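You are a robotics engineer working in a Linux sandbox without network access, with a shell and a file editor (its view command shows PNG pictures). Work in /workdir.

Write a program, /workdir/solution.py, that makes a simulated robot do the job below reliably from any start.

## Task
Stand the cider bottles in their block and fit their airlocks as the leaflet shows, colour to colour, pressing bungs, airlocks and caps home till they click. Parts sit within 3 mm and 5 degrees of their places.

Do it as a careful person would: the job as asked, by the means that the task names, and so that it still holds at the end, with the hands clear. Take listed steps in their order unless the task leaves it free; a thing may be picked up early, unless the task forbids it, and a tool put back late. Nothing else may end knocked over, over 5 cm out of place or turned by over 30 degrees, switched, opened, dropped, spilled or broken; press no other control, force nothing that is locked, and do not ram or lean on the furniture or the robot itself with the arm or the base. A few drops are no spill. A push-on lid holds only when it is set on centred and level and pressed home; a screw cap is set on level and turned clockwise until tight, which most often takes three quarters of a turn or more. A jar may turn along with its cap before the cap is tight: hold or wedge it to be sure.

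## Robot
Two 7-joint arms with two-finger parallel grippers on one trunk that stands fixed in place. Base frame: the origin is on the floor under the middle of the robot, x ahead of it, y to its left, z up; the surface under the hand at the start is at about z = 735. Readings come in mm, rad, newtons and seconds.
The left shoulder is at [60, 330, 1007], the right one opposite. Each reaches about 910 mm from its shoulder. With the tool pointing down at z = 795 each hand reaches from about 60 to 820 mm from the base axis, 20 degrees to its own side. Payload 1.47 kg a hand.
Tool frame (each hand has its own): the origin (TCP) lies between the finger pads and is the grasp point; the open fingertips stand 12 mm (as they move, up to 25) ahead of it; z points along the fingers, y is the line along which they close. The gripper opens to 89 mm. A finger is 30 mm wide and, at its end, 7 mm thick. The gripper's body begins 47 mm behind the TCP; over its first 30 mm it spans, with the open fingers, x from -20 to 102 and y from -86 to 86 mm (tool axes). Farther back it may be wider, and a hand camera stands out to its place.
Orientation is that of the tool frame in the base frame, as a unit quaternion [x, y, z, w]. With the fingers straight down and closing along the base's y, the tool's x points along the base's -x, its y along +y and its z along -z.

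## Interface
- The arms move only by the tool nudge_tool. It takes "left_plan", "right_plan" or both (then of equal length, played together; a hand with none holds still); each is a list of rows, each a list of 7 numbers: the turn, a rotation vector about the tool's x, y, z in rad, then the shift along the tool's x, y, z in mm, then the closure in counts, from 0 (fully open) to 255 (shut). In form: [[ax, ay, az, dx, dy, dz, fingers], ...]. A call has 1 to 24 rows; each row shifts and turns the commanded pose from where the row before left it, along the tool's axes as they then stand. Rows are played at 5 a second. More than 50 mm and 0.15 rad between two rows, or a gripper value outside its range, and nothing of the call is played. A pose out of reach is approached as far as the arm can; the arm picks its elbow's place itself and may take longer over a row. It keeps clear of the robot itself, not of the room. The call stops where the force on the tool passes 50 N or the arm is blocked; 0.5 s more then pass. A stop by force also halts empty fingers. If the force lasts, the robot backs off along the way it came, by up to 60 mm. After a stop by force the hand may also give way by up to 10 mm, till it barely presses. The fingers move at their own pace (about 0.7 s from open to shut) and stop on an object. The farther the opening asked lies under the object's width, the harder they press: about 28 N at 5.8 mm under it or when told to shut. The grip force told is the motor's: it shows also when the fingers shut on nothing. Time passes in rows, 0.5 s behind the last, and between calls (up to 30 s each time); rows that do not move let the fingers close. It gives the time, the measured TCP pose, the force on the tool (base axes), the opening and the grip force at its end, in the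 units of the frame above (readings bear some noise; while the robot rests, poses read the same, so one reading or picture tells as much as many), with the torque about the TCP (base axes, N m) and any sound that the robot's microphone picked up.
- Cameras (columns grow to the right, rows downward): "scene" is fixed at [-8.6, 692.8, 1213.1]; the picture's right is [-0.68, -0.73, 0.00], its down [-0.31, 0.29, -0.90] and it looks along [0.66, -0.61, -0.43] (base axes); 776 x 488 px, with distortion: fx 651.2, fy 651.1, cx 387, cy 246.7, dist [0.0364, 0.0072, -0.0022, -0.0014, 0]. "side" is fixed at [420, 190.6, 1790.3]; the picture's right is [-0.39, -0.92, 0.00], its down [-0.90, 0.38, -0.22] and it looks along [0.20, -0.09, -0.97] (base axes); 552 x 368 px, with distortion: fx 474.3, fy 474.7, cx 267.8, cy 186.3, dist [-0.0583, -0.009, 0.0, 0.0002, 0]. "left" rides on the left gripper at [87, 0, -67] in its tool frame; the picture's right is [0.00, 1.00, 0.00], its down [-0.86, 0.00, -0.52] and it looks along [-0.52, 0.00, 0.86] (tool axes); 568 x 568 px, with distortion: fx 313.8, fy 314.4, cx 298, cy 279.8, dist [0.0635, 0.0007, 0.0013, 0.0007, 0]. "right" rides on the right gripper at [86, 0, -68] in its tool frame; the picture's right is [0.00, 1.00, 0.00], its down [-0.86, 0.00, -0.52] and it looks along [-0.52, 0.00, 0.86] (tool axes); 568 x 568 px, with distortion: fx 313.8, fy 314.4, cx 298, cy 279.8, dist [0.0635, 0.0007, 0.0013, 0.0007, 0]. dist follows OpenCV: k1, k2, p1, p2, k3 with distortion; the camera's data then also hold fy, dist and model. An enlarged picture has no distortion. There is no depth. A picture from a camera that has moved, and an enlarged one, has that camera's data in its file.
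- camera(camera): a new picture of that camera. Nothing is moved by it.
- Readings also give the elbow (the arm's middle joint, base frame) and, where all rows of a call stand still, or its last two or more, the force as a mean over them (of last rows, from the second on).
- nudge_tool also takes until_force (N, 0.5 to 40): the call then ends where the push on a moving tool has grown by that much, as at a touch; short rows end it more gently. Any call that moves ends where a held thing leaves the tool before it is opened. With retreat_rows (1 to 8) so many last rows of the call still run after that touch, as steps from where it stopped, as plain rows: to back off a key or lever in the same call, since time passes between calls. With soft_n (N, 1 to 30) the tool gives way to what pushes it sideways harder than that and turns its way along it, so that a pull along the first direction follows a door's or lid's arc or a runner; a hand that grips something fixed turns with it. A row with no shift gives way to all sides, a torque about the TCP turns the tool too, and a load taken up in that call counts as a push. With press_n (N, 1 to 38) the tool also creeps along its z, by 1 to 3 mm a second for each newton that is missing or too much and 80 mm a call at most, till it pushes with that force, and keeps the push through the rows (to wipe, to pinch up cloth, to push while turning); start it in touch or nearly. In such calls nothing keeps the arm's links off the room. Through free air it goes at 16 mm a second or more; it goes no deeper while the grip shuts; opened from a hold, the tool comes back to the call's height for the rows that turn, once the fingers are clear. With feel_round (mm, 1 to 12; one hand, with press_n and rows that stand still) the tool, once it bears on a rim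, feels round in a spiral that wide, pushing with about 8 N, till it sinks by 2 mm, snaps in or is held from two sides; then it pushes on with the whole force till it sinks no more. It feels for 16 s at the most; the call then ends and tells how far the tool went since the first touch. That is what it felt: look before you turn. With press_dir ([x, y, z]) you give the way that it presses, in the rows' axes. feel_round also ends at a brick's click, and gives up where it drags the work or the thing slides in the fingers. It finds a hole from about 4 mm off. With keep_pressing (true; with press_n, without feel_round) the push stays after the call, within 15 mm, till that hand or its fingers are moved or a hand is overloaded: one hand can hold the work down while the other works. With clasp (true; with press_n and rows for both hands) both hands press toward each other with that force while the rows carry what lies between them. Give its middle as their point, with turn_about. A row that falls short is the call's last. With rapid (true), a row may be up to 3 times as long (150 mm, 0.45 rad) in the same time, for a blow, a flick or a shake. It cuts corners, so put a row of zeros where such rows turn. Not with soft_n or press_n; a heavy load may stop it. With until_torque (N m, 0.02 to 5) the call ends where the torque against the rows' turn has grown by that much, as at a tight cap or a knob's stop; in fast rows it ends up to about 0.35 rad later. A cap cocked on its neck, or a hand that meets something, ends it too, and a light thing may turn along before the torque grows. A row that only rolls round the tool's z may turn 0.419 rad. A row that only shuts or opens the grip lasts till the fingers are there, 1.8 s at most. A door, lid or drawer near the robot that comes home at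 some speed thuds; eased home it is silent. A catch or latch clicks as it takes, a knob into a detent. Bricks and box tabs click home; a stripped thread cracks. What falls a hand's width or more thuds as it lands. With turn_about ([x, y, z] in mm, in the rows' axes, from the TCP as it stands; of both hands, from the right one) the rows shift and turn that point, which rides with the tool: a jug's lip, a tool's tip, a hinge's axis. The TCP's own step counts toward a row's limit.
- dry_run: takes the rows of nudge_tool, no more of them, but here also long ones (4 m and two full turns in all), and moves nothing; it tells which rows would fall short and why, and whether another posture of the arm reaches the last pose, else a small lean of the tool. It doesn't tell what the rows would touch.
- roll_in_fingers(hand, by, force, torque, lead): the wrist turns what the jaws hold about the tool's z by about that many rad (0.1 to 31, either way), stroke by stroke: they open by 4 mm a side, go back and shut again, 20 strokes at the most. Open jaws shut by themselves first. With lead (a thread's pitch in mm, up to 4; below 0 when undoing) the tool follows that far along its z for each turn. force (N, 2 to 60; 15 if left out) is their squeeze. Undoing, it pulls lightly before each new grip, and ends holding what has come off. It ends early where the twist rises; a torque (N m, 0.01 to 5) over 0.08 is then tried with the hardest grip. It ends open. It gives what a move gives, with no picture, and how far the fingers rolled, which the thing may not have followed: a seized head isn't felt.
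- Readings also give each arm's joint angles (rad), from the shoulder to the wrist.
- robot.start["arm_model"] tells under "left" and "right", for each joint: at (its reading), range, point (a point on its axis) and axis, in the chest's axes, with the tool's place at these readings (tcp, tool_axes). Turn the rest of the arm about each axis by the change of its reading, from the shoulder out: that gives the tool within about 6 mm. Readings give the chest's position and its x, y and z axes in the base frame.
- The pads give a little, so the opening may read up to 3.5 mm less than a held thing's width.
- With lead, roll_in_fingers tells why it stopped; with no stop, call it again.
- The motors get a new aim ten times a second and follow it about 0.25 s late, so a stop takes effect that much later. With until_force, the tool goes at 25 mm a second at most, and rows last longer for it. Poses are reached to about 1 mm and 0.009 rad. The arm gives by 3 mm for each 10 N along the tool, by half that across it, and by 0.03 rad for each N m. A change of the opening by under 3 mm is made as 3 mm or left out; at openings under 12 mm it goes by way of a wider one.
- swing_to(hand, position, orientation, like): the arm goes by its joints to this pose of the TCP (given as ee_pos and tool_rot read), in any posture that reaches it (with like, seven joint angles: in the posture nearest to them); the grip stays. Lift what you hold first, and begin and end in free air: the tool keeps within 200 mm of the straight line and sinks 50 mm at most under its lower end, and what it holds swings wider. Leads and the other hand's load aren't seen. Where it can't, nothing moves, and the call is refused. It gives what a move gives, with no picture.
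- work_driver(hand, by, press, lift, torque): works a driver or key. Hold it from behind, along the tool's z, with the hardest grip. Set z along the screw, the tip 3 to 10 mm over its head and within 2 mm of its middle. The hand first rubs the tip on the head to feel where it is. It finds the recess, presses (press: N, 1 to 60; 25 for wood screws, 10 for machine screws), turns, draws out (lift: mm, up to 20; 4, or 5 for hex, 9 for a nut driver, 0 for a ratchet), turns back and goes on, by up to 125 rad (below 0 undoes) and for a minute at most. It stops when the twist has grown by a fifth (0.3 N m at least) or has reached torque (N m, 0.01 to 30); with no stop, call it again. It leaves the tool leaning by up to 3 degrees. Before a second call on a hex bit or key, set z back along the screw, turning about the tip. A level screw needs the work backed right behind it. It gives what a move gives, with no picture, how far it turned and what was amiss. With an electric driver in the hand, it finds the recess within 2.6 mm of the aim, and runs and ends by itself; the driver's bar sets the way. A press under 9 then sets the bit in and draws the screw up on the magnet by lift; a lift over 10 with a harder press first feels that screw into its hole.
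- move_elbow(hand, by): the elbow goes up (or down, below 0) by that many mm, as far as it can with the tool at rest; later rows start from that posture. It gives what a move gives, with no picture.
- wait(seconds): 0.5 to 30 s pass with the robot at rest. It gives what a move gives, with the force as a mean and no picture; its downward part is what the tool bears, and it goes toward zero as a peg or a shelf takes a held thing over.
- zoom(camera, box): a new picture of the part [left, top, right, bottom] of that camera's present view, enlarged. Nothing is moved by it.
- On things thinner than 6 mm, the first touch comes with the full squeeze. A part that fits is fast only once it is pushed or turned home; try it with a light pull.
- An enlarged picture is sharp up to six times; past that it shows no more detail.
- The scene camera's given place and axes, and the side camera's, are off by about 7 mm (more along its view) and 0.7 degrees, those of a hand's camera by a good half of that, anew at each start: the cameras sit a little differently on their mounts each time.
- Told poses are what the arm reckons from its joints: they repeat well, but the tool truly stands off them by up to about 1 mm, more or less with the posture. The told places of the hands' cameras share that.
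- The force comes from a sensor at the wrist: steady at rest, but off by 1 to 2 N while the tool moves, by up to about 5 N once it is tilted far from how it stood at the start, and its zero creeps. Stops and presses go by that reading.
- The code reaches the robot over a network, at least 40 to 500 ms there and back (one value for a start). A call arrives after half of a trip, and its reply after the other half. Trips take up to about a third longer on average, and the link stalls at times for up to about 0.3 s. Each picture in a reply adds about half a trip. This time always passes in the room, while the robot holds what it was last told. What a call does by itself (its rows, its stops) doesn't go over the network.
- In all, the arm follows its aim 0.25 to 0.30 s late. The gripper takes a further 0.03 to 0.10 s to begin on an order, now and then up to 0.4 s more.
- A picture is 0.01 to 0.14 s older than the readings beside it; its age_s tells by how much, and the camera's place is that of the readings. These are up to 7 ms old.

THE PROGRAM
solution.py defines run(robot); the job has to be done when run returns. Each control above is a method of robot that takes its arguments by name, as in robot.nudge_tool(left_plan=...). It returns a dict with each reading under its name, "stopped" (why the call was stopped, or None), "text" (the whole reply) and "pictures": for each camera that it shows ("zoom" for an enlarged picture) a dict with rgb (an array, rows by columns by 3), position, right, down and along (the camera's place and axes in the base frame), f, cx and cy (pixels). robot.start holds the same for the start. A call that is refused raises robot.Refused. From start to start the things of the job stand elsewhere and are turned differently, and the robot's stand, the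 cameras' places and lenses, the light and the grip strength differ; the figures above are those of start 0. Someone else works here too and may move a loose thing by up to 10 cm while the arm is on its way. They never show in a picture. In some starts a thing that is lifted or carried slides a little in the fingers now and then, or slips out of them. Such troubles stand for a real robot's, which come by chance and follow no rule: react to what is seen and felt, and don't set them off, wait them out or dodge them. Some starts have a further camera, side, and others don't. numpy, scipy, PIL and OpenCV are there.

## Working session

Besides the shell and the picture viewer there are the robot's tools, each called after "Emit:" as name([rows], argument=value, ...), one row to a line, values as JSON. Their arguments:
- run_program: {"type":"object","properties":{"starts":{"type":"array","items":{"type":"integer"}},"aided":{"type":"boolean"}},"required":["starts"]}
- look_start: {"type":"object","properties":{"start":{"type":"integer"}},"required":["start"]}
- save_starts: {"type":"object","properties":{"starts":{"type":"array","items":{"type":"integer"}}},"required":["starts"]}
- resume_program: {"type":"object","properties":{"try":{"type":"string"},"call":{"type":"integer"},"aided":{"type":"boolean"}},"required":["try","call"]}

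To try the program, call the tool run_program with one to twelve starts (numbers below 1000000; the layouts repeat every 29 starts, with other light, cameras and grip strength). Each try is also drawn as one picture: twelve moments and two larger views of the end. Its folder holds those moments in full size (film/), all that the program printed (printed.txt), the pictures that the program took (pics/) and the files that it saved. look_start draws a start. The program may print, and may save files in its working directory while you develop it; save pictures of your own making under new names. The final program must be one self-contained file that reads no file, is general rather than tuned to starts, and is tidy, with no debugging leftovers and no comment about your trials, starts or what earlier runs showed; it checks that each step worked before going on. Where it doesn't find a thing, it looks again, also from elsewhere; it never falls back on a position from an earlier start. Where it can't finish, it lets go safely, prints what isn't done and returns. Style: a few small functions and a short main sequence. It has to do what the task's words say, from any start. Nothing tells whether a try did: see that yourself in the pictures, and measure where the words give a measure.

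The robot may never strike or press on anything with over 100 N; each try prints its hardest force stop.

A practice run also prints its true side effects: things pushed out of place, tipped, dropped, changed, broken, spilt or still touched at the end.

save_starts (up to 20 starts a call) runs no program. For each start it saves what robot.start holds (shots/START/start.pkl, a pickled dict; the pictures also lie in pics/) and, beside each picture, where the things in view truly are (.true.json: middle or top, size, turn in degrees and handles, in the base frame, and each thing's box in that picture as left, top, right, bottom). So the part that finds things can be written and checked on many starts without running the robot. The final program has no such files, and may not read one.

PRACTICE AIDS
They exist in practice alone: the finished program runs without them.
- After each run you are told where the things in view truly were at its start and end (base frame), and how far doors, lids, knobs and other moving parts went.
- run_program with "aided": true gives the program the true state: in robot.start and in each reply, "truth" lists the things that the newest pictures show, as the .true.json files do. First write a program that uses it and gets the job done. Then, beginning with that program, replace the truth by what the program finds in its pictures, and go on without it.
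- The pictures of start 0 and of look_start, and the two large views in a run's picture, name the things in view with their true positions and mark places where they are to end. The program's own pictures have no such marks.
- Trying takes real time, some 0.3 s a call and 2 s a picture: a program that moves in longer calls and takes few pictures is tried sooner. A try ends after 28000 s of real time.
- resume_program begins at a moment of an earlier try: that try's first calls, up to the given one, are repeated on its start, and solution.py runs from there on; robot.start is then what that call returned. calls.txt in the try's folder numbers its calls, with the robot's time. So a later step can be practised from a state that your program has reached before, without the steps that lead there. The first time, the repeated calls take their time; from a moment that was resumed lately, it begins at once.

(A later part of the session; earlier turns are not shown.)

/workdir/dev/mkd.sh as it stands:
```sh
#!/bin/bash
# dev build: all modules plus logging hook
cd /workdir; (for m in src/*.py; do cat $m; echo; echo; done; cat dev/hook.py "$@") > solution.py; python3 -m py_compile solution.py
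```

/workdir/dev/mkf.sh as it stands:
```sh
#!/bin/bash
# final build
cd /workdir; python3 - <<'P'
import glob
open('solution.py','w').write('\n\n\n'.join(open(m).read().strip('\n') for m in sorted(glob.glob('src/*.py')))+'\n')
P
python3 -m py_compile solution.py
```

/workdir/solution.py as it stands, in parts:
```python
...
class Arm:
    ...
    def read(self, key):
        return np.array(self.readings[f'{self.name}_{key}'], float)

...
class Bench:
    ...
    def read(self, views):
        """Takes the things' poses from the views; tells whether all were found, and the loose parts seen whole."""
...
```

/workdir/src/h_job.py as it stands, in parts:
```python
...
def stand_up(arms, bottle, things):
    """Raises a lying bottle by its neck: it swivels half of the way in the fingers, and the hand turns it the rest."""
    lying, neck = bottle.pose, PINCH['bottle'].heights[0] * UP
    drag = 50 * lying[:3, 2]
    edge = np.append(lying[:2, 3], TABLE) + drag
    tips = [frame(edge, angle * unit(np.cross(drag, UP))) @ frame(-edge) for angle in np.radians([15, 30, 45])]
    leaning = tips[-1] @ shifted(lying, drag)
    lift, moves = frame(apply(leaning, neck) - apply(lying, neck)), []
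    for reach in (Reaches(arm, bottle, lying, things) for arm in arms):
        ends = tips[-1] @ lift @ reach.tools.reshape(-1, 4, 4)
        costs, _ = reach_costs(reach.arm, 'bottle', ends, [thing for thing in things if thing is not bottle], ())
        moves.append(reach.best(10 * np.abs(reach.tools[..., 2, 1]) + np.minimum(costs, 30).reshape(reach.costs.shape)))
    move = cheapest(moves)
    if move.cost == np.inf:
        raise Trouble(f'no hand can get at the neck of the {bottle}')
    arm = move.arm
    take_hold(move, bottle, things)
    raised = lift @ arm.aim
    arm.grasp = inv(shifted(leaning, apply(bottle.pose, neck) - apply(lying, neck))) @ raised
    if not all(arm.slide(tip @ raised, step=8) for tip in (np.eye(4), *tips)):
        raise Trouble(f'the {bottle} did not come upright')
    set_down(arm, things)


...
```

```bash
cd /workdir; for s in 3 8 10 11 13; do echo == $s; sed -n '/PRINT laid/,$p' runs/049_start$s/log.txt | grep -v "cal \|survey\|lined\|block\|insert" | cut -c1-200 | head -14; done; echo; head -30 runs/049_start10/log.txt | grep -v "cal \|survey" | cut -c1-200
```

```text
== 3
[79] PRINT laid [('red bottle', array([ 348., -130.,  764.]), np.float64(0.0))]
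[85]    loc red bottle d [ 2.5 -3.   0.4] r [ 0.  -0.   0.1] sh0.44 n1 w36.9 err[ 1.1 -1.6  0.7] tilt90/90
[88]    loc red bottle d [-0.9 -0.2  0.5] r [ 0.  -0.   0.2] sh0.60 n1 w36.9 err[ 0.2 -1.7  1.3] tilt90/90
[94]     l {'until_force': 4} F [-1.7  0.  -3. ] w 26.7 z 887.6  stopped in row 2 (left hand): the force on the tool changed by as much as was asked; the c
[94]    let_go red bottle at [388.7 -94.6 738.1] tilt 0.1
[98] == pick red bottle [388.7 -94.6 810.1] left cost 0.5 phi -15 
[104]    loc red bottle d [10.5 -1.3 -0. ] r [-0. -0.  0.] sh0.06 n9 w37.2 err[-17.8 -18.9   0.1] tilt0/0
[104] PRINT Trouble: the red bottle is not where it was expected.
[125] == pick red bottle [416.8 -74.3 810.1] right cost 0.4 phi -0 
[129]    loc red bottle d [-0.7 -2.1 -0.7] r [ 0.  0. -0.] sh0.58 n1 w36.9 err[-0.9  0.6 -0.6] tilt0/0
[132]    loc red bottle d [ 0.2 -0.3 -0.1] r [ 0.  0. -0.] sh0.54 n1 w36.9 err[-0.7  0.3 -0.7] tilt0/0
[135]    grip red bottle d [-0.1  0.7 -0.7] r [ 0.2 -0.3 -0. ] sh0.55 n5 w26.4 err[-0.8 -0.6  0.1] tilt0/0
[144]    grip red bottle d [-0.9 -1.8 -0.4] r [ 0.3 -0.2 -0. ] sh0.51 n5 w26.4 err[-0.1  1.9  0.1] tilt0/0
[146]     r {'until_force': 4} F [-0.6  0.2 -2.7] w 26.4 z 901.8  stopped in row 17 (right hand): the force on the tool changed by as much as was asked; the
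== 8
[77] PRINT laid [('red bottle', array([395.,  55., 764.]), np.float64(0.0))]
[81]    loc red bottle d [-0.5 -1.  -1.6] r [ 0.  -0.  -0.5] sh0.45 n1 w36.9 err[-0.   1.2 -1.3] tilt90/90
[84]    loc red bottle d [-0.4  0.4  1. ] r [ 0.   0.  -0.1] sh0.62 n1 w36.9 err[-0.4  1.6 -0.3] tilt90/90
[89]    SHORT [0.7 0.9 4.2] [ 0.6  0.1  0.   2.3  0.8  0.8 -1.8] 4, 0.054, 0.005, 2.29, 0.754, 0.768, -1.789] right_elbow: [117.1, -293.1, 1297.1] right joints allow a turn about the tool's z of: [4.7
[89] PRINT Trouble: the red bottle did not come upright.
[95]    grip red bottle d [-1.9  0.3  7.3] r [0.2 2.8 0.1] sh0.27 n5 w26.8 err[ 2.2  4.  -6.8] tilt3/9
[97]    let_go red bottle at [459.8 240.7 730.5] tilt 0.4
[124] == pick red bottle [460.7 244.3 810.1] left cost 0.6 phi -15 
[131]    loc red bottle d [-2.7 -1.   0.7] r [-0. -0. -0.] sh0.53 n1 w36.9 err[-2.   0.3  0.8] tilt0/0
[134]    loc red bottle d [ 0.  -0.1 -0.4] r [-0. -0. -0.] sh0.52 n1 w36.9 err[-2.   0.2  0.4] tilt0/0
[137]    grip red bottle d [-0.1 -1.3  0.2] r [-0.1  0.1 -0. ] sh0.48 n5 w26.8 err[-1.7  0.6  0.3] tilt0/0
[146]    grip red bottle d [-0.1  1.7  0.8] r [ 0.1 -0.  -0. ] sh0.50 n5 w26.8 err[ 1.4 -0.7  0.9] tilt0/0
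[148]     l {'until_force': 4} F [ 1.2 -0.4 -2.3] w 26.8 z 902.8  stopped in row 17 (left hand): the force on the tool changed by as much as was asked; the 
[148]    let_go red bottle at [742.3  54.7 746.7] tilt 0.3
== 10
[74] PRINT laid [('green bottle', array([ 490., -207.,  764.]), np.float64(0.0))]
[77]    loc green bottle d [-1.7  1.6 -0.3] r [ 0.  -0.   0.1] sh0.52 n1 w36.8 err[-1.6 -0.7 -0. ] tilt90/90
[80]    loc green bottle d [ 0.  -0.6 -0.2] r [ 0.  -0.   0.1] sh0.53 n1 w36.8 err[-1.6 -1.3 -0.2] tilt90/90
[85]    SHORT [0.6 1.2 4.7] [ 0.3  0.4  0.3  1.7 -0.5  1.4  2.6]  [212.0, -261.9, 1253.9] right joints allow a turn about the tool's z of: [0.524, -5.934] chest position: [0.0, 0.0, 1007.1] chest axes
[85] PRINT Trouble: the green bottle did not come upright.
[93]    grip green bottle d [-8.4  0.2  4.2] r [-0.1 -2.8 -0.1] sh0.27 n5 w26.2 err[-1.1 -1.7 -7.2] tilt3/9
[95]    let_go green bottle at [420.1 200.9 731.1] tilt 0.2
[122] == pick green bottle [429.5 215.5 810.1] right cost 0.4 phi -0 
[127]    loc green bottle d [-1.2  0.5 -0.3] r [0. 0. 0.] sh0.50 n1 w36.8 err[-0.7  0.  -0.2] tilt0/0
[130]    loc green bottle d [-0.2  0.2  0.2] r [0. 0. 0.] sh0.53 n1 w36.8 err[-0.9  0.2 -0. ] tilt0/0
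[133]    grip green bottle d [ 0.2  0.8 -0.1] r [-0.1 -0.4  0. ] sh0.56 n5 w27.3 err[-0.2  0.   0.2] tilt0/0
[140]    grip green bottle d [ 0.2 -1.  -0.7] r [0.1 0.1 0. ] sh0.60 n5 w27.3 err[ 0.3 -0.1  1. ] tilt0/1
[142]     r {'until_force': 4} F [ 0.4  0.4 -2.5] w 27.3 z 902.3  stopped in row 17 (right hand): the force on the tool changed by as much as was asked; the
[142]    let_go green bottle at [453.5  31.4 747.7] tilt 0.3
== 11
[119] PRINT laid [('red bottle', array([321., -45., 764.]), np.float64(0.0))]
[123]    loc red bottle d [ 1.3 -0.1 -1.2] r [-0.  -0.  -0.5] sh0.51 n1 w37.0 err[-0.3  0.6 -0.9] tilt90/90
[126]    loc red bottle d [-1.2  0.1  1.4] r [-0.  -0.  -0.2] sh0.63 n1 w37.0 err[-1.4  0.7  0.4] tilt90/90
[132]     r {'until_force': 4} F [-2.4  2.5 -2.6] w 26.7 z 885.8  stopped in row 2 (right hand): the force on the tool changed by as much as was asked; the 
[132]    let_go red bottle at [370.2 -70.  737.1] tilt 0.2
[136] == pick red bottle [370.2 -70.  810.1] right cost 0.4 phi -0 
[144]    loc red bottle d [11.1 -5.2 -1. ] r [-0. -0.  0.] sh0.56 n9 w37.6 err[ 0.3 -0.3 -0.9] tilt0/0
[147]    loc red bottle d [-0.3 -0.1  0.1] r [-0. -0.  0.] sh0.55 n1 w37.6 err[-0.  -0.4 -0.8] tilt0/0
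[150]    grip red bottle d [ 0.4 -0.9 -0.7] r [ 0.2 -0.4  0. ] sh0.58 n5 w27.1 err[-0.1 -0.4 -0.3] tilt0/0
[156]    grip red bottle d [0.4 0.9 0.4] r [-0.1  0.1  0. ] sh0.51 n5 w27.1 err[0.5 0.4 0.3] tilt0/0
[158]     r {'until_force': 4} F [ 0.4  0.5 -2.7] w 27.1 z 902.1  stopped in row 17 (right hand): the force on the tool changed by as much as was asked; the
[158]    let_go red bottle at [540.1  14.  746.8] tilt 0.1
[163]    loc red bottle d [1.6 0.3 0.4] r [0. 0. 0.] sh0.41 n1 w37.3 err[0.2 0.8 0. ] tilt0/0
[163] cpu 123 wall 585
== 13
[95] PRINT laid [('green bottle', array([321., -57., 764.]), np.float64(0.0))]
[99]    loc green bottle d [-0.  -1.7 -1.5] r [-0.   0.  -0.2] sh0.46 n1 w36.7 err[-0.8 -0.1 -1.2] tilt90/90
[102]    loc green bottle d [-0.2  0.4  1.8] r [ 0.   0.  -0.2] sh0.63 n1 w36.7 err[-1.   0.3  0.6] tilt90/90
[108]     r {'until_force': 4} F [-0.6  0.6 -2. ] w 26.5 z 884.6  stopped in row 2 (right hand): the force on the tool changed by as much as was asked; the 
[108]    let_go green bottle at [376.8 -58.6 739.1] tilt 0.3
[112] == pick green bottle [376.8 -58.6 810.1] right cost 0.6 phi -15 
[121]    loc green bottle d [-1.7 -2.6  1.3] r [ 0. -0.  0.] sh0.48 n1 w37.1 err[ 0.1 -1.2  1.4] tilt0/0
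[124]    loc green bottle d [-0.   0.2 -0.6] r [ 0. -0.  0.] sh0.52 n1 w37.1 err[ 0.1 -1.   0.8] tilt0/0
[127]    grip green bottle d [ 0.3 -0.1  0.3] r [0.2 0.2 0. ] sh0.52 n5 w26.5 err[-0.2 -0.8  0.4] tilt0/0
[136]    grip green bottle d [-0.2 -0.2  0.4] r [-0.  -0.2 -0. ] sh0.54 n5 w26.5 err[-0.2  1.2  0.3] tilt0/0
[138]     r {'until_force': 4} F [ 0.   0.5 -2.5] w 26.5 z 903.6  stopped in row 17 (right hand): the force on the tool changed by as much as was asked; the
[138]    let_go green bottle at [524.9 210.9 747.3] tilt 0.2
[143]    loc green bottle d [ 0.7 -0.7  0.8] r [0. 0. 0.] sh0.50 n1 w37.4 err[0.3 0.8 0.6] tilt0/0
[143] cpu 93 wall 480

[32] == pick green bottle [ 544.1 -157.   810.1] right cost 0.2 phi -0 
[35]    loc green bottle d [-0.8  0.1 -0.3] r [0. 0. 0.] sh0.51 n1 w36.8 err[ 0.3 -0.9 -0.2] tilt0/0
[38]    loc green bottle d [0.2 0.5 0.1] r [0. 0. 0.] sh0.50 n1 w36.8 err[ 0.6 -0.4 -0.1] tilt0/0
[41]    grip green bottle d [-0.1 -0.1 -0.1] r [ 0.  -0.2 -0. ] sh0.52 n5 w26.9 err[-0.6 -0.3 -0.2] tilt0/0
[45]     r {'until_force': 4} F [-0.4  0.  -2.7] w 26.9 z 890.8  stopped in row 20 (right hand): the force on the tool changed by as much as was asked; the
[47]     r {} F [-1.5  2.  -1.1] w 26.9 z 885.9  stopped in row 4 (right hand): the arm was blocked (forearm on something outside); the com
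[48]     r {} F [-1.3 -0.2  0.6] w 26.9 z 885.3  stopped in row 2 (right hand): the arm was blocked (forearm on something outside); the com
[50]     r {} F [-0.4 -0.8  0.5] w 88.9 z 894.6  stopped in row 3 (right hand): the arm was blocked; the commanded pose is now the measured
[74] PRINT laid [('green bottle', array([ 490., -207.,  764.]), np.float64(0.0))]
[77]    loc green bottle d [-1.7  1.6 -0.3] r [ 0.  -0.   0.1] sh0.52 n1 w36.8 err[-1.6 -0.7 -0. ] tilt90/90
[80]    loc green bottle d [ 0.  -0.6 -0.2] r [ 0.  -0.   0.1] sh0.53 n1 w36.8 err[-1.6 -1.3 -0.2] tilt90/90
[85]    SHORT [0.6 1.2 4.7] [ 0.3  0.4  0.3  1.7 -0.5  1.4  2.6]  [212.0, -261.9, 1253.9] right joints allow a turn about the tool's z of: [0.524, -5.934] chest position: [0.0, 0.0, 1007.1] chest axes
[85] PRINT Trouble: the green bottle did not come upright.
[93]    grip green bottle d [-8.4  0.2  4.2] r [-0.1 -2.8 -0.1] sh0.27 n5 w26.2 err[-1.1 -1.7 -7.2] tilt3/9
[94]    lined green bottle F [-0.2  0.5 -4.6]
[95]    let_go green bottle at [420.1 200.9 731.1] tilt 0.2
[122] == pick green bottle [429.5 215.5 810.1] right cost 0.4 phi -0 
[127]    loc green bottle d [-1.2  0.5 -0.3] r [0. 0. 0.] sh0.50 n1 w36.8 err[-0.7  0.  -0.2] tilt0/0
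[130]    loc green bottle d [-0.2  0.2  0.2] r [0. 0. 0.] sh0.53 n1 w36.8 err[-0.9  0.2 -0. ] tilt0/0
[133]    grip green bottle d [ 0.2  0.8 -0.1] r [-0.1 -0.4  0. ] sh0.56 n5 w27.3 err[-0.2  0.   0.2] tilt0/0
[137]    loc block d [-0.5  0.4 -0.6] r [0.  0.  0.1] sh0.69 n1 w27.3 err[ 0.6 -0.6 -0.5] tilt0/0
```

View /workdir/runs/049_start10/film.png

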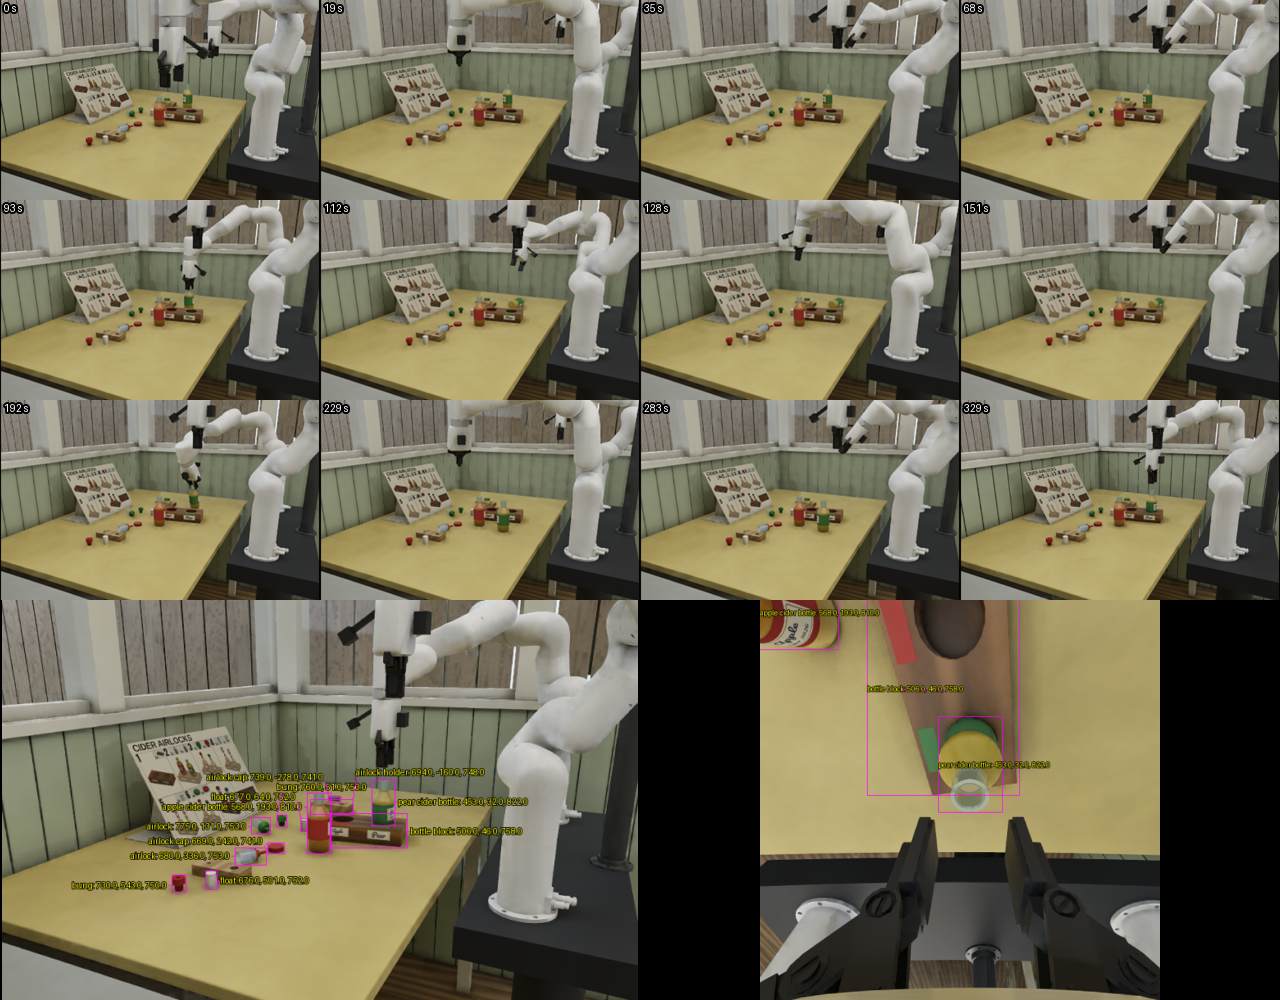

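```bash
cd /workdir; sed -i 's/    drag = 50 \* lying\[:3, 2\]$/    drag = 50 * lying[:3, 2] + 6 * UP/' src/h_job.py; grep -n "drag =" src/h_job.py; bash dev/mkd.sh dev/xt.py
```

```text
226:    drag = 50 * lying[:3, 2] + 6 * UP
```

Emit:
run_program(starts=[3,8,11,14,15,16], aided=true)

```text
start 3: the program ran to its end; ended at 218 s after 120 calls; force stops 0; side effects: none; picture: runs/050_start3/film.png
truly, at the start (base frame, mm): bottle block middle [688.0, -126.0, 758.0], turned -2.0 degrees; apple cider bottle middle [646.0, 170.0, 810.0], turned -28.0 degrees; float middle [541.0, -78.0, 752.0], turned -86.0 degrees; pear cider bottle middle [661.0, 54.0, 810.0], turned 139.0 degrees; float middle [529.0, 109.0, 752.0], turned 50.0 degrees; bung middle [622.0, 302.0, 747.0], turned 109.0 degrees; airlock middle [554.0, 23.0, 753.0], turned 80.0 degrees; airlock cap middle [447.0, 41.0, 741.0], turned -126.0 degrees; bung middle [619.0, -230.0, 750.0], turned 178.0 degrees; airlock middle [493.0, -182.0, 753.0], turned 73.0 degrees; airlock cap middle [670.0, -404.0, 741.0], turned -64.0 degrees; airlock holder middle [644.0, -310.0, 748.0], turned -90.0 degrees; airlock holder middle [558.0, 277.0, 748.0], turned -114.0 degrees
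truly, at the end (base frame, mm): bottle block middle [688.0, -126.0, 758.0], turned -2.0 degrees; apple cider bottle middle [633.0, -118.0, 822.0], turned -15.0 degrees; float middle [541.0, -78.0, 752.0], turned -86.0 degrees; pear cider bottle middle [661.0, 54.0, 810.0], turned 139.0 degrees; float middle [529.0, 109.0, 752.0], turned 50.0 degrees; bung middle [622.0, 302.0, 747.0], turned 109.0 degrees; airlock middle [554.0, 23.0, 753.0], turned 80.0 degrees; airlock cap middle [447.0, 41.0, 741.0], turned -126.0 degrees; bung middle [619.0, -230.0, 750.0], turned 178.0 degrees; airlock middle [493.0, -182.0, 753.0], turned 73.0 degrees; airlock cap middle [670.0, -404.0, 741.0], turned -64.0 degrees; airlock holder middle [644.0, -310.0, 748.0], turned -90.0 degrees; leaflet middle [948.0, -76.0, 868.0], turned -89.0 degrees
calls 119 laid [('red bottle', array([ 369., -146.,  764.]), np.float64(0.0))]

start 8: the program ran to its end; ended at 289 s after 148 calls; force stops 0; side effects: none; picture: runs/050_start8/film.png
truly, at the start (base frame, mm): bottle block middle [688.0, 35.0, 758.0], turned -153.0 degrees; apple cider bottle middle [661.0, 203.0, 810.0], turned -71.0 degrees; float middle [559.0, 414.0, 752.0], turned 103.0 degrees; pear cider bottle middle [766.0, -271.0, 810.0], turned -111.0 degrees; float middle [842.0, -142.0, 752.0], turned -7.0 degrees; bung middle [548.0, 174.0, 750.0], turned 25.0 degrees; airlock middle [763.0, 356.0, 753.0], turned -55.0 degrees; airlock cap middle [333.0, 192.0, 741.0], turned -38.0 degrees; bung middle [510.0, -80.0, 750.0], turned -37.0 degrees; airlock middle [492.0, -210.0, 753.0], turned -6.0 degrees; airlock cap middle [430.0, 71.0, 741.0], turned -33.0 degrees; airlock holder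 middle [644.0, 340.0, 748.0], turned -90.0 degrees; airlock holder middle [644.0, -260.0, 748.0], turned -90.0 degrees
truly, at the end (base frame, mm): bottle block middle [688.0, 35.0, 758.0], turned -153.0 degrees; apple cider bottle middle [740.0, 55.0, 822.0], turned -105.0 degrees; float middle [559.0, 414.0, 752.0], turned 103.0 degrees; pear cider bottle middle [766.0, -271.0, 810.0], turned -111.0 degrees; float middle [842.0, -142.0, 752.0], turned -7.0 degrees; bung middle [548.0, 174.0, 750.0], turned 25.0 degrees; airlock middle [763.0, 356.0, 753.0], turned -55.0 degrees; airlock cap middle [333.0, 192.0, 741.0], turned -38.0 degrees; bung middle [510.0, -80.0, 750.0], turned -37.0 degrees; airlock middle [492.0, -210.0, 753.0], turned -6.0 degrees; airlock cap middle [430.0, 71.0, 741.0], turned -33.0 degrees; leaflet middle [942.0, 102.0, 868.0], turned -86.0 degrees; airlock holder middle [644.0, 340.0, 748.0], turned -90.0 degrees; airlock holder middle [644.0, -260.0, 748.0], turned -90.0 degrees
calls 147 laid [('red bottle', array([ 393., -137.,  764.]), np.float64(0.0))]|Trouble: the red bottle is not where it was expected.

start 11: the program ran to its end; ended at 339 s after 164 calls; force stops 0; side effects: none; picture: runs/050_start11/film.png
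truly, at the start (base frame, mm): bottle block middle [491.0, 43.0, 758.0], turned 154.0 degrees; apple cider bottle middle [866.0, 46.0, 810.0], turned -115.0 degrees; float middle [731.0, 89.0, 752.0], turned 124.0 degrees; pear cider bottle middle [588.0, -110.0, 810.0], turned 158.0 degrees; float middle [746.0, -122.0, 752.0], turned 21.0 degrees; bung middle [815.0, 182.0, 750.0], turned -140.0 degrees; airlock middle [590.0, 362.0, 753.0], turned 131.0 degrees; airlock cap middle [751.0, 154.0, 741.0], turned 120.0 degrees; bung middle [723.0, -64.0, 750.0], turned -154.0 degrees; airlock middle [584.0, -254.0, 753.0], turned 126.0 degrees; airlock cap middle [663.0, 80.0, 741.0], turned 151.0 degrees; airlock holder middle [744.0, 340.0, 748.0], turned -90.0 degrees
truly, at the end (base frame, mm): bottle block middle [491.0, 43.0, 758.0], turned 154.0 degrees; apple cider bottle middle [539.0, 13.0, 822.0], turned 98.0 degrees; float middle [731.0, 89.0, 752.0], turned 124.0 degrees; pear cider bottle middle [588.0, -110.0, 810.0], turned 158.0 degrees; float middle [746.0, -122.0, 752.0], turned 21.0 degrees; bung middle [815.0, 182.0, 750.0], turned -140.0 degrees; airlock middle [590.0, 362.0, 753.0], turned 131.0 degrees; airlock cap middle [751.0, 154.0, 741.0], turned 120.0 degrees; bung middle [723.0, -64.0, 750.0], turned -154.0 degrees; airlock middle [584.0, -254.0, 753.0], turned 126.0 degrees; airlock cap middle [663.0, 80.0, 741.0], turned 151.0 degrees; airlock holder middle [744.0, -260.0, 748.0], turned -90.0 degrees; airlock holder middle [744.0, 340.0, 748.0], turned -90.0 degrees
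calls 163 laid [('red bottle', array([321., -47., 764.]), np.float64(0.0))]

start 14: the program ran to its end; ended at 290 s after 149 calls; force stops 0; side effects: none; picture: runs/050_start14/film.png
truly, at the start (base frame, mm): bottle block middle [634.0, 40.0, 758.0], turned -90.0 degrees; apple cider bottle middle [622.0, 213.0, 810.0], turned 141.0 degrees; float middle [419.0, 151.0, 752.0], turned -167.0 degrees; pear cider bottle middle [750.0, -3.0, 810.0], turned 79.0 degrees; float middle [720.0, 83.0, 752.0], turned 51.0 degrees; bung middle [474.0, 41.0, 750.0], turned 76.0 degrees; airlock middle [524.0, 166.0, 753.0], turned 56.0 degrees; airlock cap middle [355.0, 222.0, 741.0], turned -87.0 degrees; bung middle [696.0, -158.0, 750.0], turned -66.0 degrees; airlock middle [731.0, -313.0, 753.0], turned -170.0 degrees; airlock cap middle [525.0, -41.0, 741.0], turned -54.0 degrees; airlock holder middle [644.0, 340.0, 748.0], turned -90.0 degrees
truly, at the end (base frame, mm): bottle block middle [634.0, 40.0, 758.0], turned -90.0 degrees; apple cider bottle middle [639.0, 96.0, 822.0], turned 161.0 degrees; float middle [419.0, 151.0, 752.0], turned -167.0 degrees; pear cider bottle middle [750.0, -3.0, 810.0], turned 79.0 degrees; float middle [720.0, 83.0, 752.0], turned 51.0 degrees; bung middle [474.0, 41.0, 750.0], turned 76.0 degrees; airlock middle [524.0, 166.0, 753.0], turned 56.0 degrees; airlock cap middle [355.0, 222.0, 741.0], turned -87.0 degrees; bung middle [696.0, -158.0, 750.0], turned -66.0 degrees; airlock middle [731.0, -313.0, 753.0], turned -170.0 degrees; airlock cap middle [525.0, -41.0, 741.0], turned -54.0 degrees; airlock holder middle [644.0, 340.0, 748.0], turned -90.0 degrees; leaflet middle [948.0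, 47.0, 868.0], turned -90.0 degrees; airlock holder middle [644.0, -260.0, 748.0], turned -90.0 degrees
calls 148 laid [('red bottle', array([ 447., -134.,  764.]), np.float64(0.0))]|Trouble: the red bottle is not where it was expected.

start 15: the program ran to its end; ended at 319 s after 180 calls; force stops 0; side effects: none; picture: runs/050_start15/film.png
truly, at the start (base frame, mm): bottle block middle [704.0, 92.0, 758.0], turned 1.0 degrees; apple cider bottle middle [828.0, 309.0, 810.0], turned -92.0 degrees; float middle [659.0, 271.0, 752.0], turned 123.0 degrees; pear cider bottle middle [879.0, -210.0, 810.0], turned 172.0 degrees; float middle [755.0, 193.0, 752.0], turned 165.0 degrees; bung middle [517.0, 238.0, 750.0], turned 160.0 degrees; airlock middle [615.0, 348.0, 753.0], turned -92.0 degrees; airlock cap middle [511.0, -49.0, 741.0], turned -59.0 degrees; bung middle [702.0, -113.0, 750.0], turned 161.0 degrees; airlock middle [880.0, 209.0, 753.0], turned 94.0 degrees; airlock cap middle [602.0, -111.0, 741.0], turned 157.0 degrees
truly, at the end (base frame, mm): bottle block middle [704.0, 92.0, 758.0], turned 1.0 degrees; apple cider bottle middle [828.0, 309.0, 810.0], turned -92.0 degrees; float middle [659.0, 271.0, 752.0], turned 123.0 degrees; pear cider bottle middle [760.0, 99.0, 822.0], turned -137.0 degrees; float middle [755.0, 193.0, 752.0], turned 165.0 degrees; bung middle [517.0, 238.0, 750.0], turned 160.0 degrees; airlock middle [615.0, 348.0, 753.0], turned -92.0 degrees; airlock cap middle [511.0, -49.0, 741.0], turned -59.0 degrees; bung middle [702.0, -113.0, 750.0], turned 161.0 degrees; airlock middle [880.0, 209.0, 753.0], turned 94.0 degrees; airlock cap middle [602.0, -111.0, 741.0], turned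 157.0 degrees; leaflet middle [1041.0, 32.0, 868.0], turned -92.0 degrees; airlock holder middle [744.0, 390.0, 748.0], turned -90.0 degrees; airlock holder middle [744.0, -210.0, 748.0], turned -90.0 degrees
calls 179 laid [('green bottle', array([349.,  12., 764.]), np.float64(0.0))]|Trouble: the green bottle is not where it was expected.

start 16: the program ran to its end; ended at 693 s after 333 calls; force stops 0; side effects: none; picture: runs/050_start16/film.png
truly, at the start (base frame, mm): bottle block middle [611.0, -55.0, 758.0], turned 7.0 degrees; apple cider bottle middle [656.0, -237.0, 810.0], turned -18.0 degrees; float middle [498.0, 245.0, 752.0], turned -111.0 degrees; pear cider bottle middle [405.0, -284.0, 810.0], turned -81.0 degrees; float middle [825.0, -287.0, 752.0], turned -13.0 degrees; bung middle [724.0, 113.0, 750.0], turned 87.0 degrees; airlock middle [641.0, 124.0, 753.0], turned -27.0 degrees; airlock cap middle [825.0, 33.0, 741.0], turned 29.0 degrees; bung middle [549.0, -191.0, 750.0], turned -27.0 degrees; airlock middle [753.0, -273.0, 753.0], turned -1.0 degrees; airlock cap middle [459.0, -190.0, 741.0], turned 118.0 degrees; airlock holder middle [644.0, 190.0, 748.0], turned -90.0 degrees
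truly, at the end (base frame, mm): bottle block middle [611.0, -55.0, 758.0], turned 7.0 degrees; apple cider bottle middle [656.0, -237.0, 810.0], turned -18.0 degrees; float middle [498.0, 245.0, 752.0], turned -111.0 degrees; pear cider bottle middle [665.0, -42.0, 822.0], turned 23.0 degrees; float middle [825.0, -287.0, 752.0], turned -13.0 degrees; bung middle [724.0, 113.0, 750.0], turned 87.0 degrees; airlock middle [641.0, 124.0, 753.0], turned -27.0 degrees; airlock cap middle [825.0, 33.0, 741.0], turned 29.0 degrees; bung middle [549.0, -191.0, 750.0], turned -27.0 degrees; airlock middle [753.0, -273.0, 753.0], turned -1.0 degrees; airlock cap middle [459.0, -190.0, 741.0], turned 118.0 degrees; airlock holder middle [644.0, 190.0, 748.0], turned -90.0 degrees; leaflet middle [967.0, -114.0, 868.0], turned -90.0 degrees; airlock holder middle [644.0, -410.0, 748.0], turned -90.0 degrees
calls 332 laid [('green bottle', array([286.,   1., 764.]), np.float64(0.0))]|Trouble: the green bottle is not where it was expected.|Trouble: the green bottle is not where it was expected.|Trouble: the green bottle is not properly in the hand.
```

```bash
cd /workdir; for s in 3 8 11 14 15 16; do echo == $s; sed -n '/PRINT laid/,$p' runs/050_start$s/log.txt | grep -v "cal \|survey\|lined\|block\|insert" | cut -c1-170 | head -$([ $s = 16 ] && echo 40 || echo 8); done
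```

```text
== 3
[79] PRINT laid [('red bottle', array([ 369., -146.,  764.]), np.float64(0.0))]
[83]    loc red bottle d [ 1.1 -1.8 -0.9] r [ 0.  -0.   0.7] sh0.47 n1 w36.9 err[-0.5 -0.9 -0.6] tilt90/90
[86]    loc red bottle d [-1.1 -0.4  0.6] r [-0.  -0.   0.2] sh0.60 n1 w36.9 err[-1.5 -1.3  0. ] tilt90/90
[92]     r {'until_force': 4} F [-0.8  0.4 -4. ] w 26.4 z 890.5  stopped in row 3 (right hand): the force on the tool changed by as much as was asked; the 
[92]    let_go red bottle at [ 400.2 -102.2  741.1] tilt 0.2
[96] == pick red bottle [ 400.2 -102.2  810.1] right cost 0.4 phi -0 
[99]    loc red bottle d [-11.3 -14.7  -1.1] r [-0.  0.  0.] sh0.51 n9 w37.2 err[-1.1  0.1 -1. ] tilt0/0
[102]    loc red bottle d [0.  0.  0.5] r [-0.  0.  0.] sh0.52 n1 w37.2 err[-1.   0.2 -0.6] tilt0/0
== 8
[78] PRINT laid [('red bottle', array([ 393., -137.,  764.]), np.float64(0.0))]
[82]    loc red bottle d [-2.4  0.  -1.7] r [-0.   0.   0.7] sh0.45 n1 w36.9 err[-0.9 -0.1 -1.4] tilt90/90
[85]    loc red bottle d [ 0.1 -0.8  1.3] r [ 0.  0. -0.] sh0.60 n1 w36.9 err[-0.7 -0.8 -0.1] tilt90/90
[91]     r {'until_force': 4} F [ 0.1 -0.2 -3.3] w 26.8 z 886.8  stopped in row 4 (right hand): the force on the tool changed by as much as was asked; the 
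[91]    let_go red bottle at [410.4 -88.4 737.7] tilt 0.0
[95] == pick red bottle [410.4 -88.4 810.1] right cost 1.0 phi 30 
[100]    loc red bottle d [ 4.5 15.4 -0.2] r [ 0. -0.  0.] sh0.07 n9 w36.9 err[ -5.2 -17.9  -0.1] tilt0/0
[100] PRINT Trouble: the red bottle is not where it was expected.
== 11
[119] PRINT laid [('red bottle', array([321., -47., 764.]), np.float64(0.0))]
[123]    loc red bottle d [ 1.4  0.4 -0.9] r [-0. -0. -1.] sh0.52 n1 w37.0 err[ 0.5  0.6 -0.6] tilt90/90
[126]    loc red bottle d [-1.3  0.7  1.1] r [ 0.  0. -0.] sh0.61 n1 w37.0 err[-0.9  1.4  0.4] tilt90/90
[132]     r {'until_force': 4} F [-1.4  1.6 -3.8] w 26.7 z 886.2  stopped in row 4 (right hand): the force on the tool changed by as much as was asked; the 
[132]    let_go red bottle at [370.  -70.  737.5] tilt 0.2
[136] == pick red bottle [370.  -70.  810.1] right cost 0.4 phi -0 
[144]    loc red bottle d [13.6 -8.8 -1.3] r [-0.  0. -0.] sh0.50 n9 w37.0 err[-0.3  0.2 -1.2] tilt0/0
[147]    loc red bottle d [-0.3  0.3  0.2] r [-0.  0. -0.] sh0.53 n1 w37.0 err[-0.6  0.4 -1. ] tilt0/0
== 14
[77] PRINT laid [('red bottle', array([ 447., -134.,  764.]), np.float64(0.0))]
[80]    loc red bottle d [-0.6 -0.8 -0.8] r [-0.   0.   5.1] sh0.46 n1 w36.8 err[ 0.5 -0.8 -0.5] tilt90/90
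[83]    loc red bottle d [ 0.4 -0.8  0.4] r [-0. -0. -0.] sh0.55 n1 w36.8 err[ 0.8 -1.6 -0.1] tilt90/90
[89]     r {'until_force': 4} F [ 0.2 -0.4 -3.5] w 26.8 z 890.8  stopped in row 4 (right hand): the force on the tool changed by as much as was asked; the 
[89]    let_go red bottle at [443.6 -81.2 738.5] tilt 0.2
[93] == pick red bottle [443.6 -81.2 810.1] right cost 0.6 phi -15 
[96]    loc red bottle d [14.6 -2.9 -0. ] r [-0.  0. -0.] sh0.07 n9 w36.8 err[17.1 20.   0.1] tilt0/0
[96] PRINT Trouble: the red bottle is not where it was expected.
== 15
[100] PRINT laid [('green bottle', array([349.,  12., 764.]), np.float64(0.0))]
[106]    loc green bottle d [ 0.1 -0.6 -2.1] r [ 0.  -0.   0.8] sh0.53 n1 w36.7 err[ 1.2  1.5 -1.8] tilt90/90
[109]    loc green bottle d [-0.6 -0.6  1.6] r [ 0. -0. -0.] sh0.65 n1 w36.7 err[ 0.6  0.9 -0.2] tilt90/90
[115]     l {'until_force': 4} F [-0.8  0.2 -4.1] w 27.3 z 886.8  stopped in row 4 (left hand): the force on the tool changed by as much as was asked; the c
[115]    let_go green bottle at [402.5  20.9 738. ] tilt 0.2
[119] == pick green bottle [402.5  20.9 810.1] left cost 0.6 phi -15 
[128]    loc green bottle d [11.5  5.6 -0.1] r [-0. -0.  0.] sh0.05 n9 w37.3 err[-21.    6.5   0. ] tilt0/0
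[128] PRINT Trouble: the green bottle is not where it was expected.
== 16
[115] PRINT laid [('green bottle', array([286.,   1., 764.]), np.float64(0.0))]
[119]    loc green bottle d [-0.7 -0.3 -1.4] r [-0.  -0.   0.7] sh0.42 n1 w36.7 err[-0.7 -0.1 -1.1] tilt90/90
[122]    loc green bottle d [-0.   0.3  0.8] r [ 0.  -0.  -0.3] sh0.53 n1 w36.7 err[-0.8 -0.8  0.6] tilt90/90
[128]     r {'until_force': 4} F [ 0.1  0.  -4.5] w 27.3 z 874.4  stopped in row 4 (right hand): the force on the tool changed by as much as was asked; the 
[128]    let_go green bottle at [339.1  -0.1 732.3] tilt 0.4
[132] == pick green bottle [339.1  -0.1 810.1] right cost 0.5 phi -0 
[140]    loc green bottle d [-11.   -3.5   0. ] r [-0.  0. -0.] sh0.04 n9 w37.2 err[ 8.1 -2.6 46.1] tilt0/90
[140] PRINT Trouble: the green bottle is not where it was expected.
[187]    loc green bottle d [-0.3  0.1 -1.8] r [-0.  -0.   0.5] sh0.40 n9 w36.7 err[-0.4  0.3 -1.5] tilt90/90
[190]    loc green bottle d [-0.9 -0.1  1.2] r [ 0.   0.  -0.2] sh0.54 n1 w36.7 err[-1.3  0.2 -0.3] tilt90/90
[196]     r {'until_force': 4} F [-0.1 -0.1 -4.1] w 27.3 z 882.8  stopped in row 4 (right hand): the force on the tool changed by as much as was asked; the 
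[196]    let_go green bottle at [374.6  -0.6 737.5] tilt 0.2
[200] == pick green bottle [374.6  -0.6 810.1] right cost 0.5 phi -0 
[208]    loc green bottle d [ 5.4 -7.5  0. ] r [-0. -0. -0.] sh0.06 n9 w37.2 err[-18.  -16.    0.1] tilt0/0
[208] PRINT Trouble: the green bottle is not where it was expected.
[250] == pick green bottle [398.5   8.6 810.1] right cost 0.5 phi -0 
[255]    loc green bottle d [-0.9 -0.6 -1.2] r [0. 0. 0.] sh0.54 n1 w36.7 err[-0.4  0.  -1.1] tilt0/0
[258]    loc green bottle d [0.3 0.1 0.3] r [0. 0. 0.] sh0.51 n1 w36.7 err[-0.   0.2 -0.8] tilt0/0
[260]     r {} F [-0.5 -0.2 -0.1] w 0.0 z 944.5  stopped in row 4 (right hand): the held thing left the tool; the commanded pose is now the
[260]    let_go green bottle at [397.7   8.9 789.4] tilt 0.2
[264] PRINT Trouble: the green bottle is not properly in the hand.
[307] == pick green bottle [395.8   9.1 810.1] right cost 0.5 phi -0 
[311]    loc green bottle d [-0.2 -0.7 -1.2] r [0. 0. 0.] sh0.56 n1 w36.7 err[ 0.6 -0.7 -1.1] tilt0/0
[314]    loc green bottle d [0.1 0.3 0.2] r [0. 0. 0.] sh0.51 n1 w36.7 err[ 0.7 -0.4 -0.9] tilt0/0
[317]    grip green bottle d [ 0.3 -0.3 -0.8] r [ 0.3 -0.5 -0. ] sh0.59 n5 w27.3 err[ 0.6 -0.5 -0.4] tilt0/0
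[325]    grip green bottle d [ 0.2 -0.1  2. ] r [-0.2  0.3  0. ] sh0.53 n5 w27.3 err[ 0.6  0.6 -0.5] tilt1/1
[327]     r {'until_force': 4} F [-0.3  0.2 -2.2] w 27.3 z 902.9  stopped in row 17 (right hand): the force on the tool changed by as much as was asked; the
[327]    let_go green bottle at [665.6 -42.5 745.9] tilt 0.1
[332]    loc green bottle d [-0.1  0.   0. ] r [0. 0. 0.] sh0.48 n1 w36.7 err[ 0.4 -0.1 -0.5] tilt0/0
[332] cpu 313 wall 1068
```

```bash
cd /workdir && bash dev/mkf.sh && cp solution.py dev/final_v5.py && wc solution.py && diff dev/final_v4.py solution.py; python3 -c "import ast;ast.parse(open('solution.py').read())"; ls
```

```text
 1785 10298 83593 solution.py
427,428c427,428
< # Up to this x the floor may show before the table's edge.
< WOODEN_FLOOR = 320
---
> # The least x at which a material is sought: before the table's edge the floor may look wooden or pale.
> NEAREST = {'wood': 320, 'pale': 240, 'red': 180, 'green': 180}
444c444,447
<     """From -1 to 1: how well the views' materials fill the thing's picture and end at its border."""
---
>     """From -1 to 1: how well the views' materials fill the thing's picture and end at its border.
> 
>     A bottle's pale label counts neither way.
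>     """
452a456,457
>             if thing.kind == 'bottle':
>                 telling &= (canvas != LABELS[thing.colour]) | (labels != PALE)
502c507
<     low, high = (WOODEN_FLOOR if material == 'wood' else 240, -560, TABLE), (1000, 760, 830)
---
>     low, high = (NEAREST[material], -560, TABLE), (1000, 760, 830)
574c579
<     return best if merit > 0.3 else None
---
>     return best if merit > (0.2 if kind == 'bottle' else 0.3) else None
1586a1592,1615
> def stand_up(arms, bottle, things):
>     """Raises a lying bottle by its neck: it swivels half of the way in the fingers, and the hand turns it the rest."""
>     lying, neck = bottle.pose, PINCH['bottle'].heights[0] * UP
>     drag = 50 * lying[:3, 2] + 6 * UP
>     edge = np.append(lying[:2, 3], TABLE) + drag
>     tips = [frame(edge, angle * unit(np.cross(drag, UP))) @ frame(-edge) for angle in np.radians([15, 30, 45])]
>     leaning = tips[-1] @ shifted(lying, drag)
>     lift, moves = frame(apply(leaning, neck) - apply(lying, neck)), []
>     for reach in (Reaches(arm, bottle, lying, things) for arm in arms):
>         ends = tips[-1] @ lift @ reach.tools.reshape(-1, 4, 4)
>         costs, _ = reach_costs(reach.arm, 'bottle', ends, [thing for thing in things if thing is not bottle], ())
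>         moves.append(reach.best(10 * np.abs(reach.tools[..., 2, 1]) + np.minimum(costs, 30).reshape(reach.costs.shape)))
>     move = cheapest(moves)
>     if move.cost == np.inf:
>         raise Trouble(f'no hand can get at the neck of the {bottle}')
>     arm = move.arm
>     take_hold(move, bottle, things)
>     raised = lift @ arm.aim
>     arm.grasp = inv(shifted(leaning, apply(bottle.pose, neck) - apply(lying, neck))) @ raised
>     if not all(arm.slide(tip @ raised, step=8) for tip in (np.eye(4), *tips)):
>         raise Trouble(f'the {bottle} did not come upright')
>     set_down(arm, things)
> 
> 
1589a1619,1620
>     if kind == 'bottle' and part.pose[2, 2] < 0.7:
>         stand_up(bench.arms, part, bench.things)
__pycache__
dev
ends045.png
m.png
m2.png
m_side0.png
m_side1.png
mont.py
pics
runs
shots
solution.py
src
start0
tab.py
tab.txt
```

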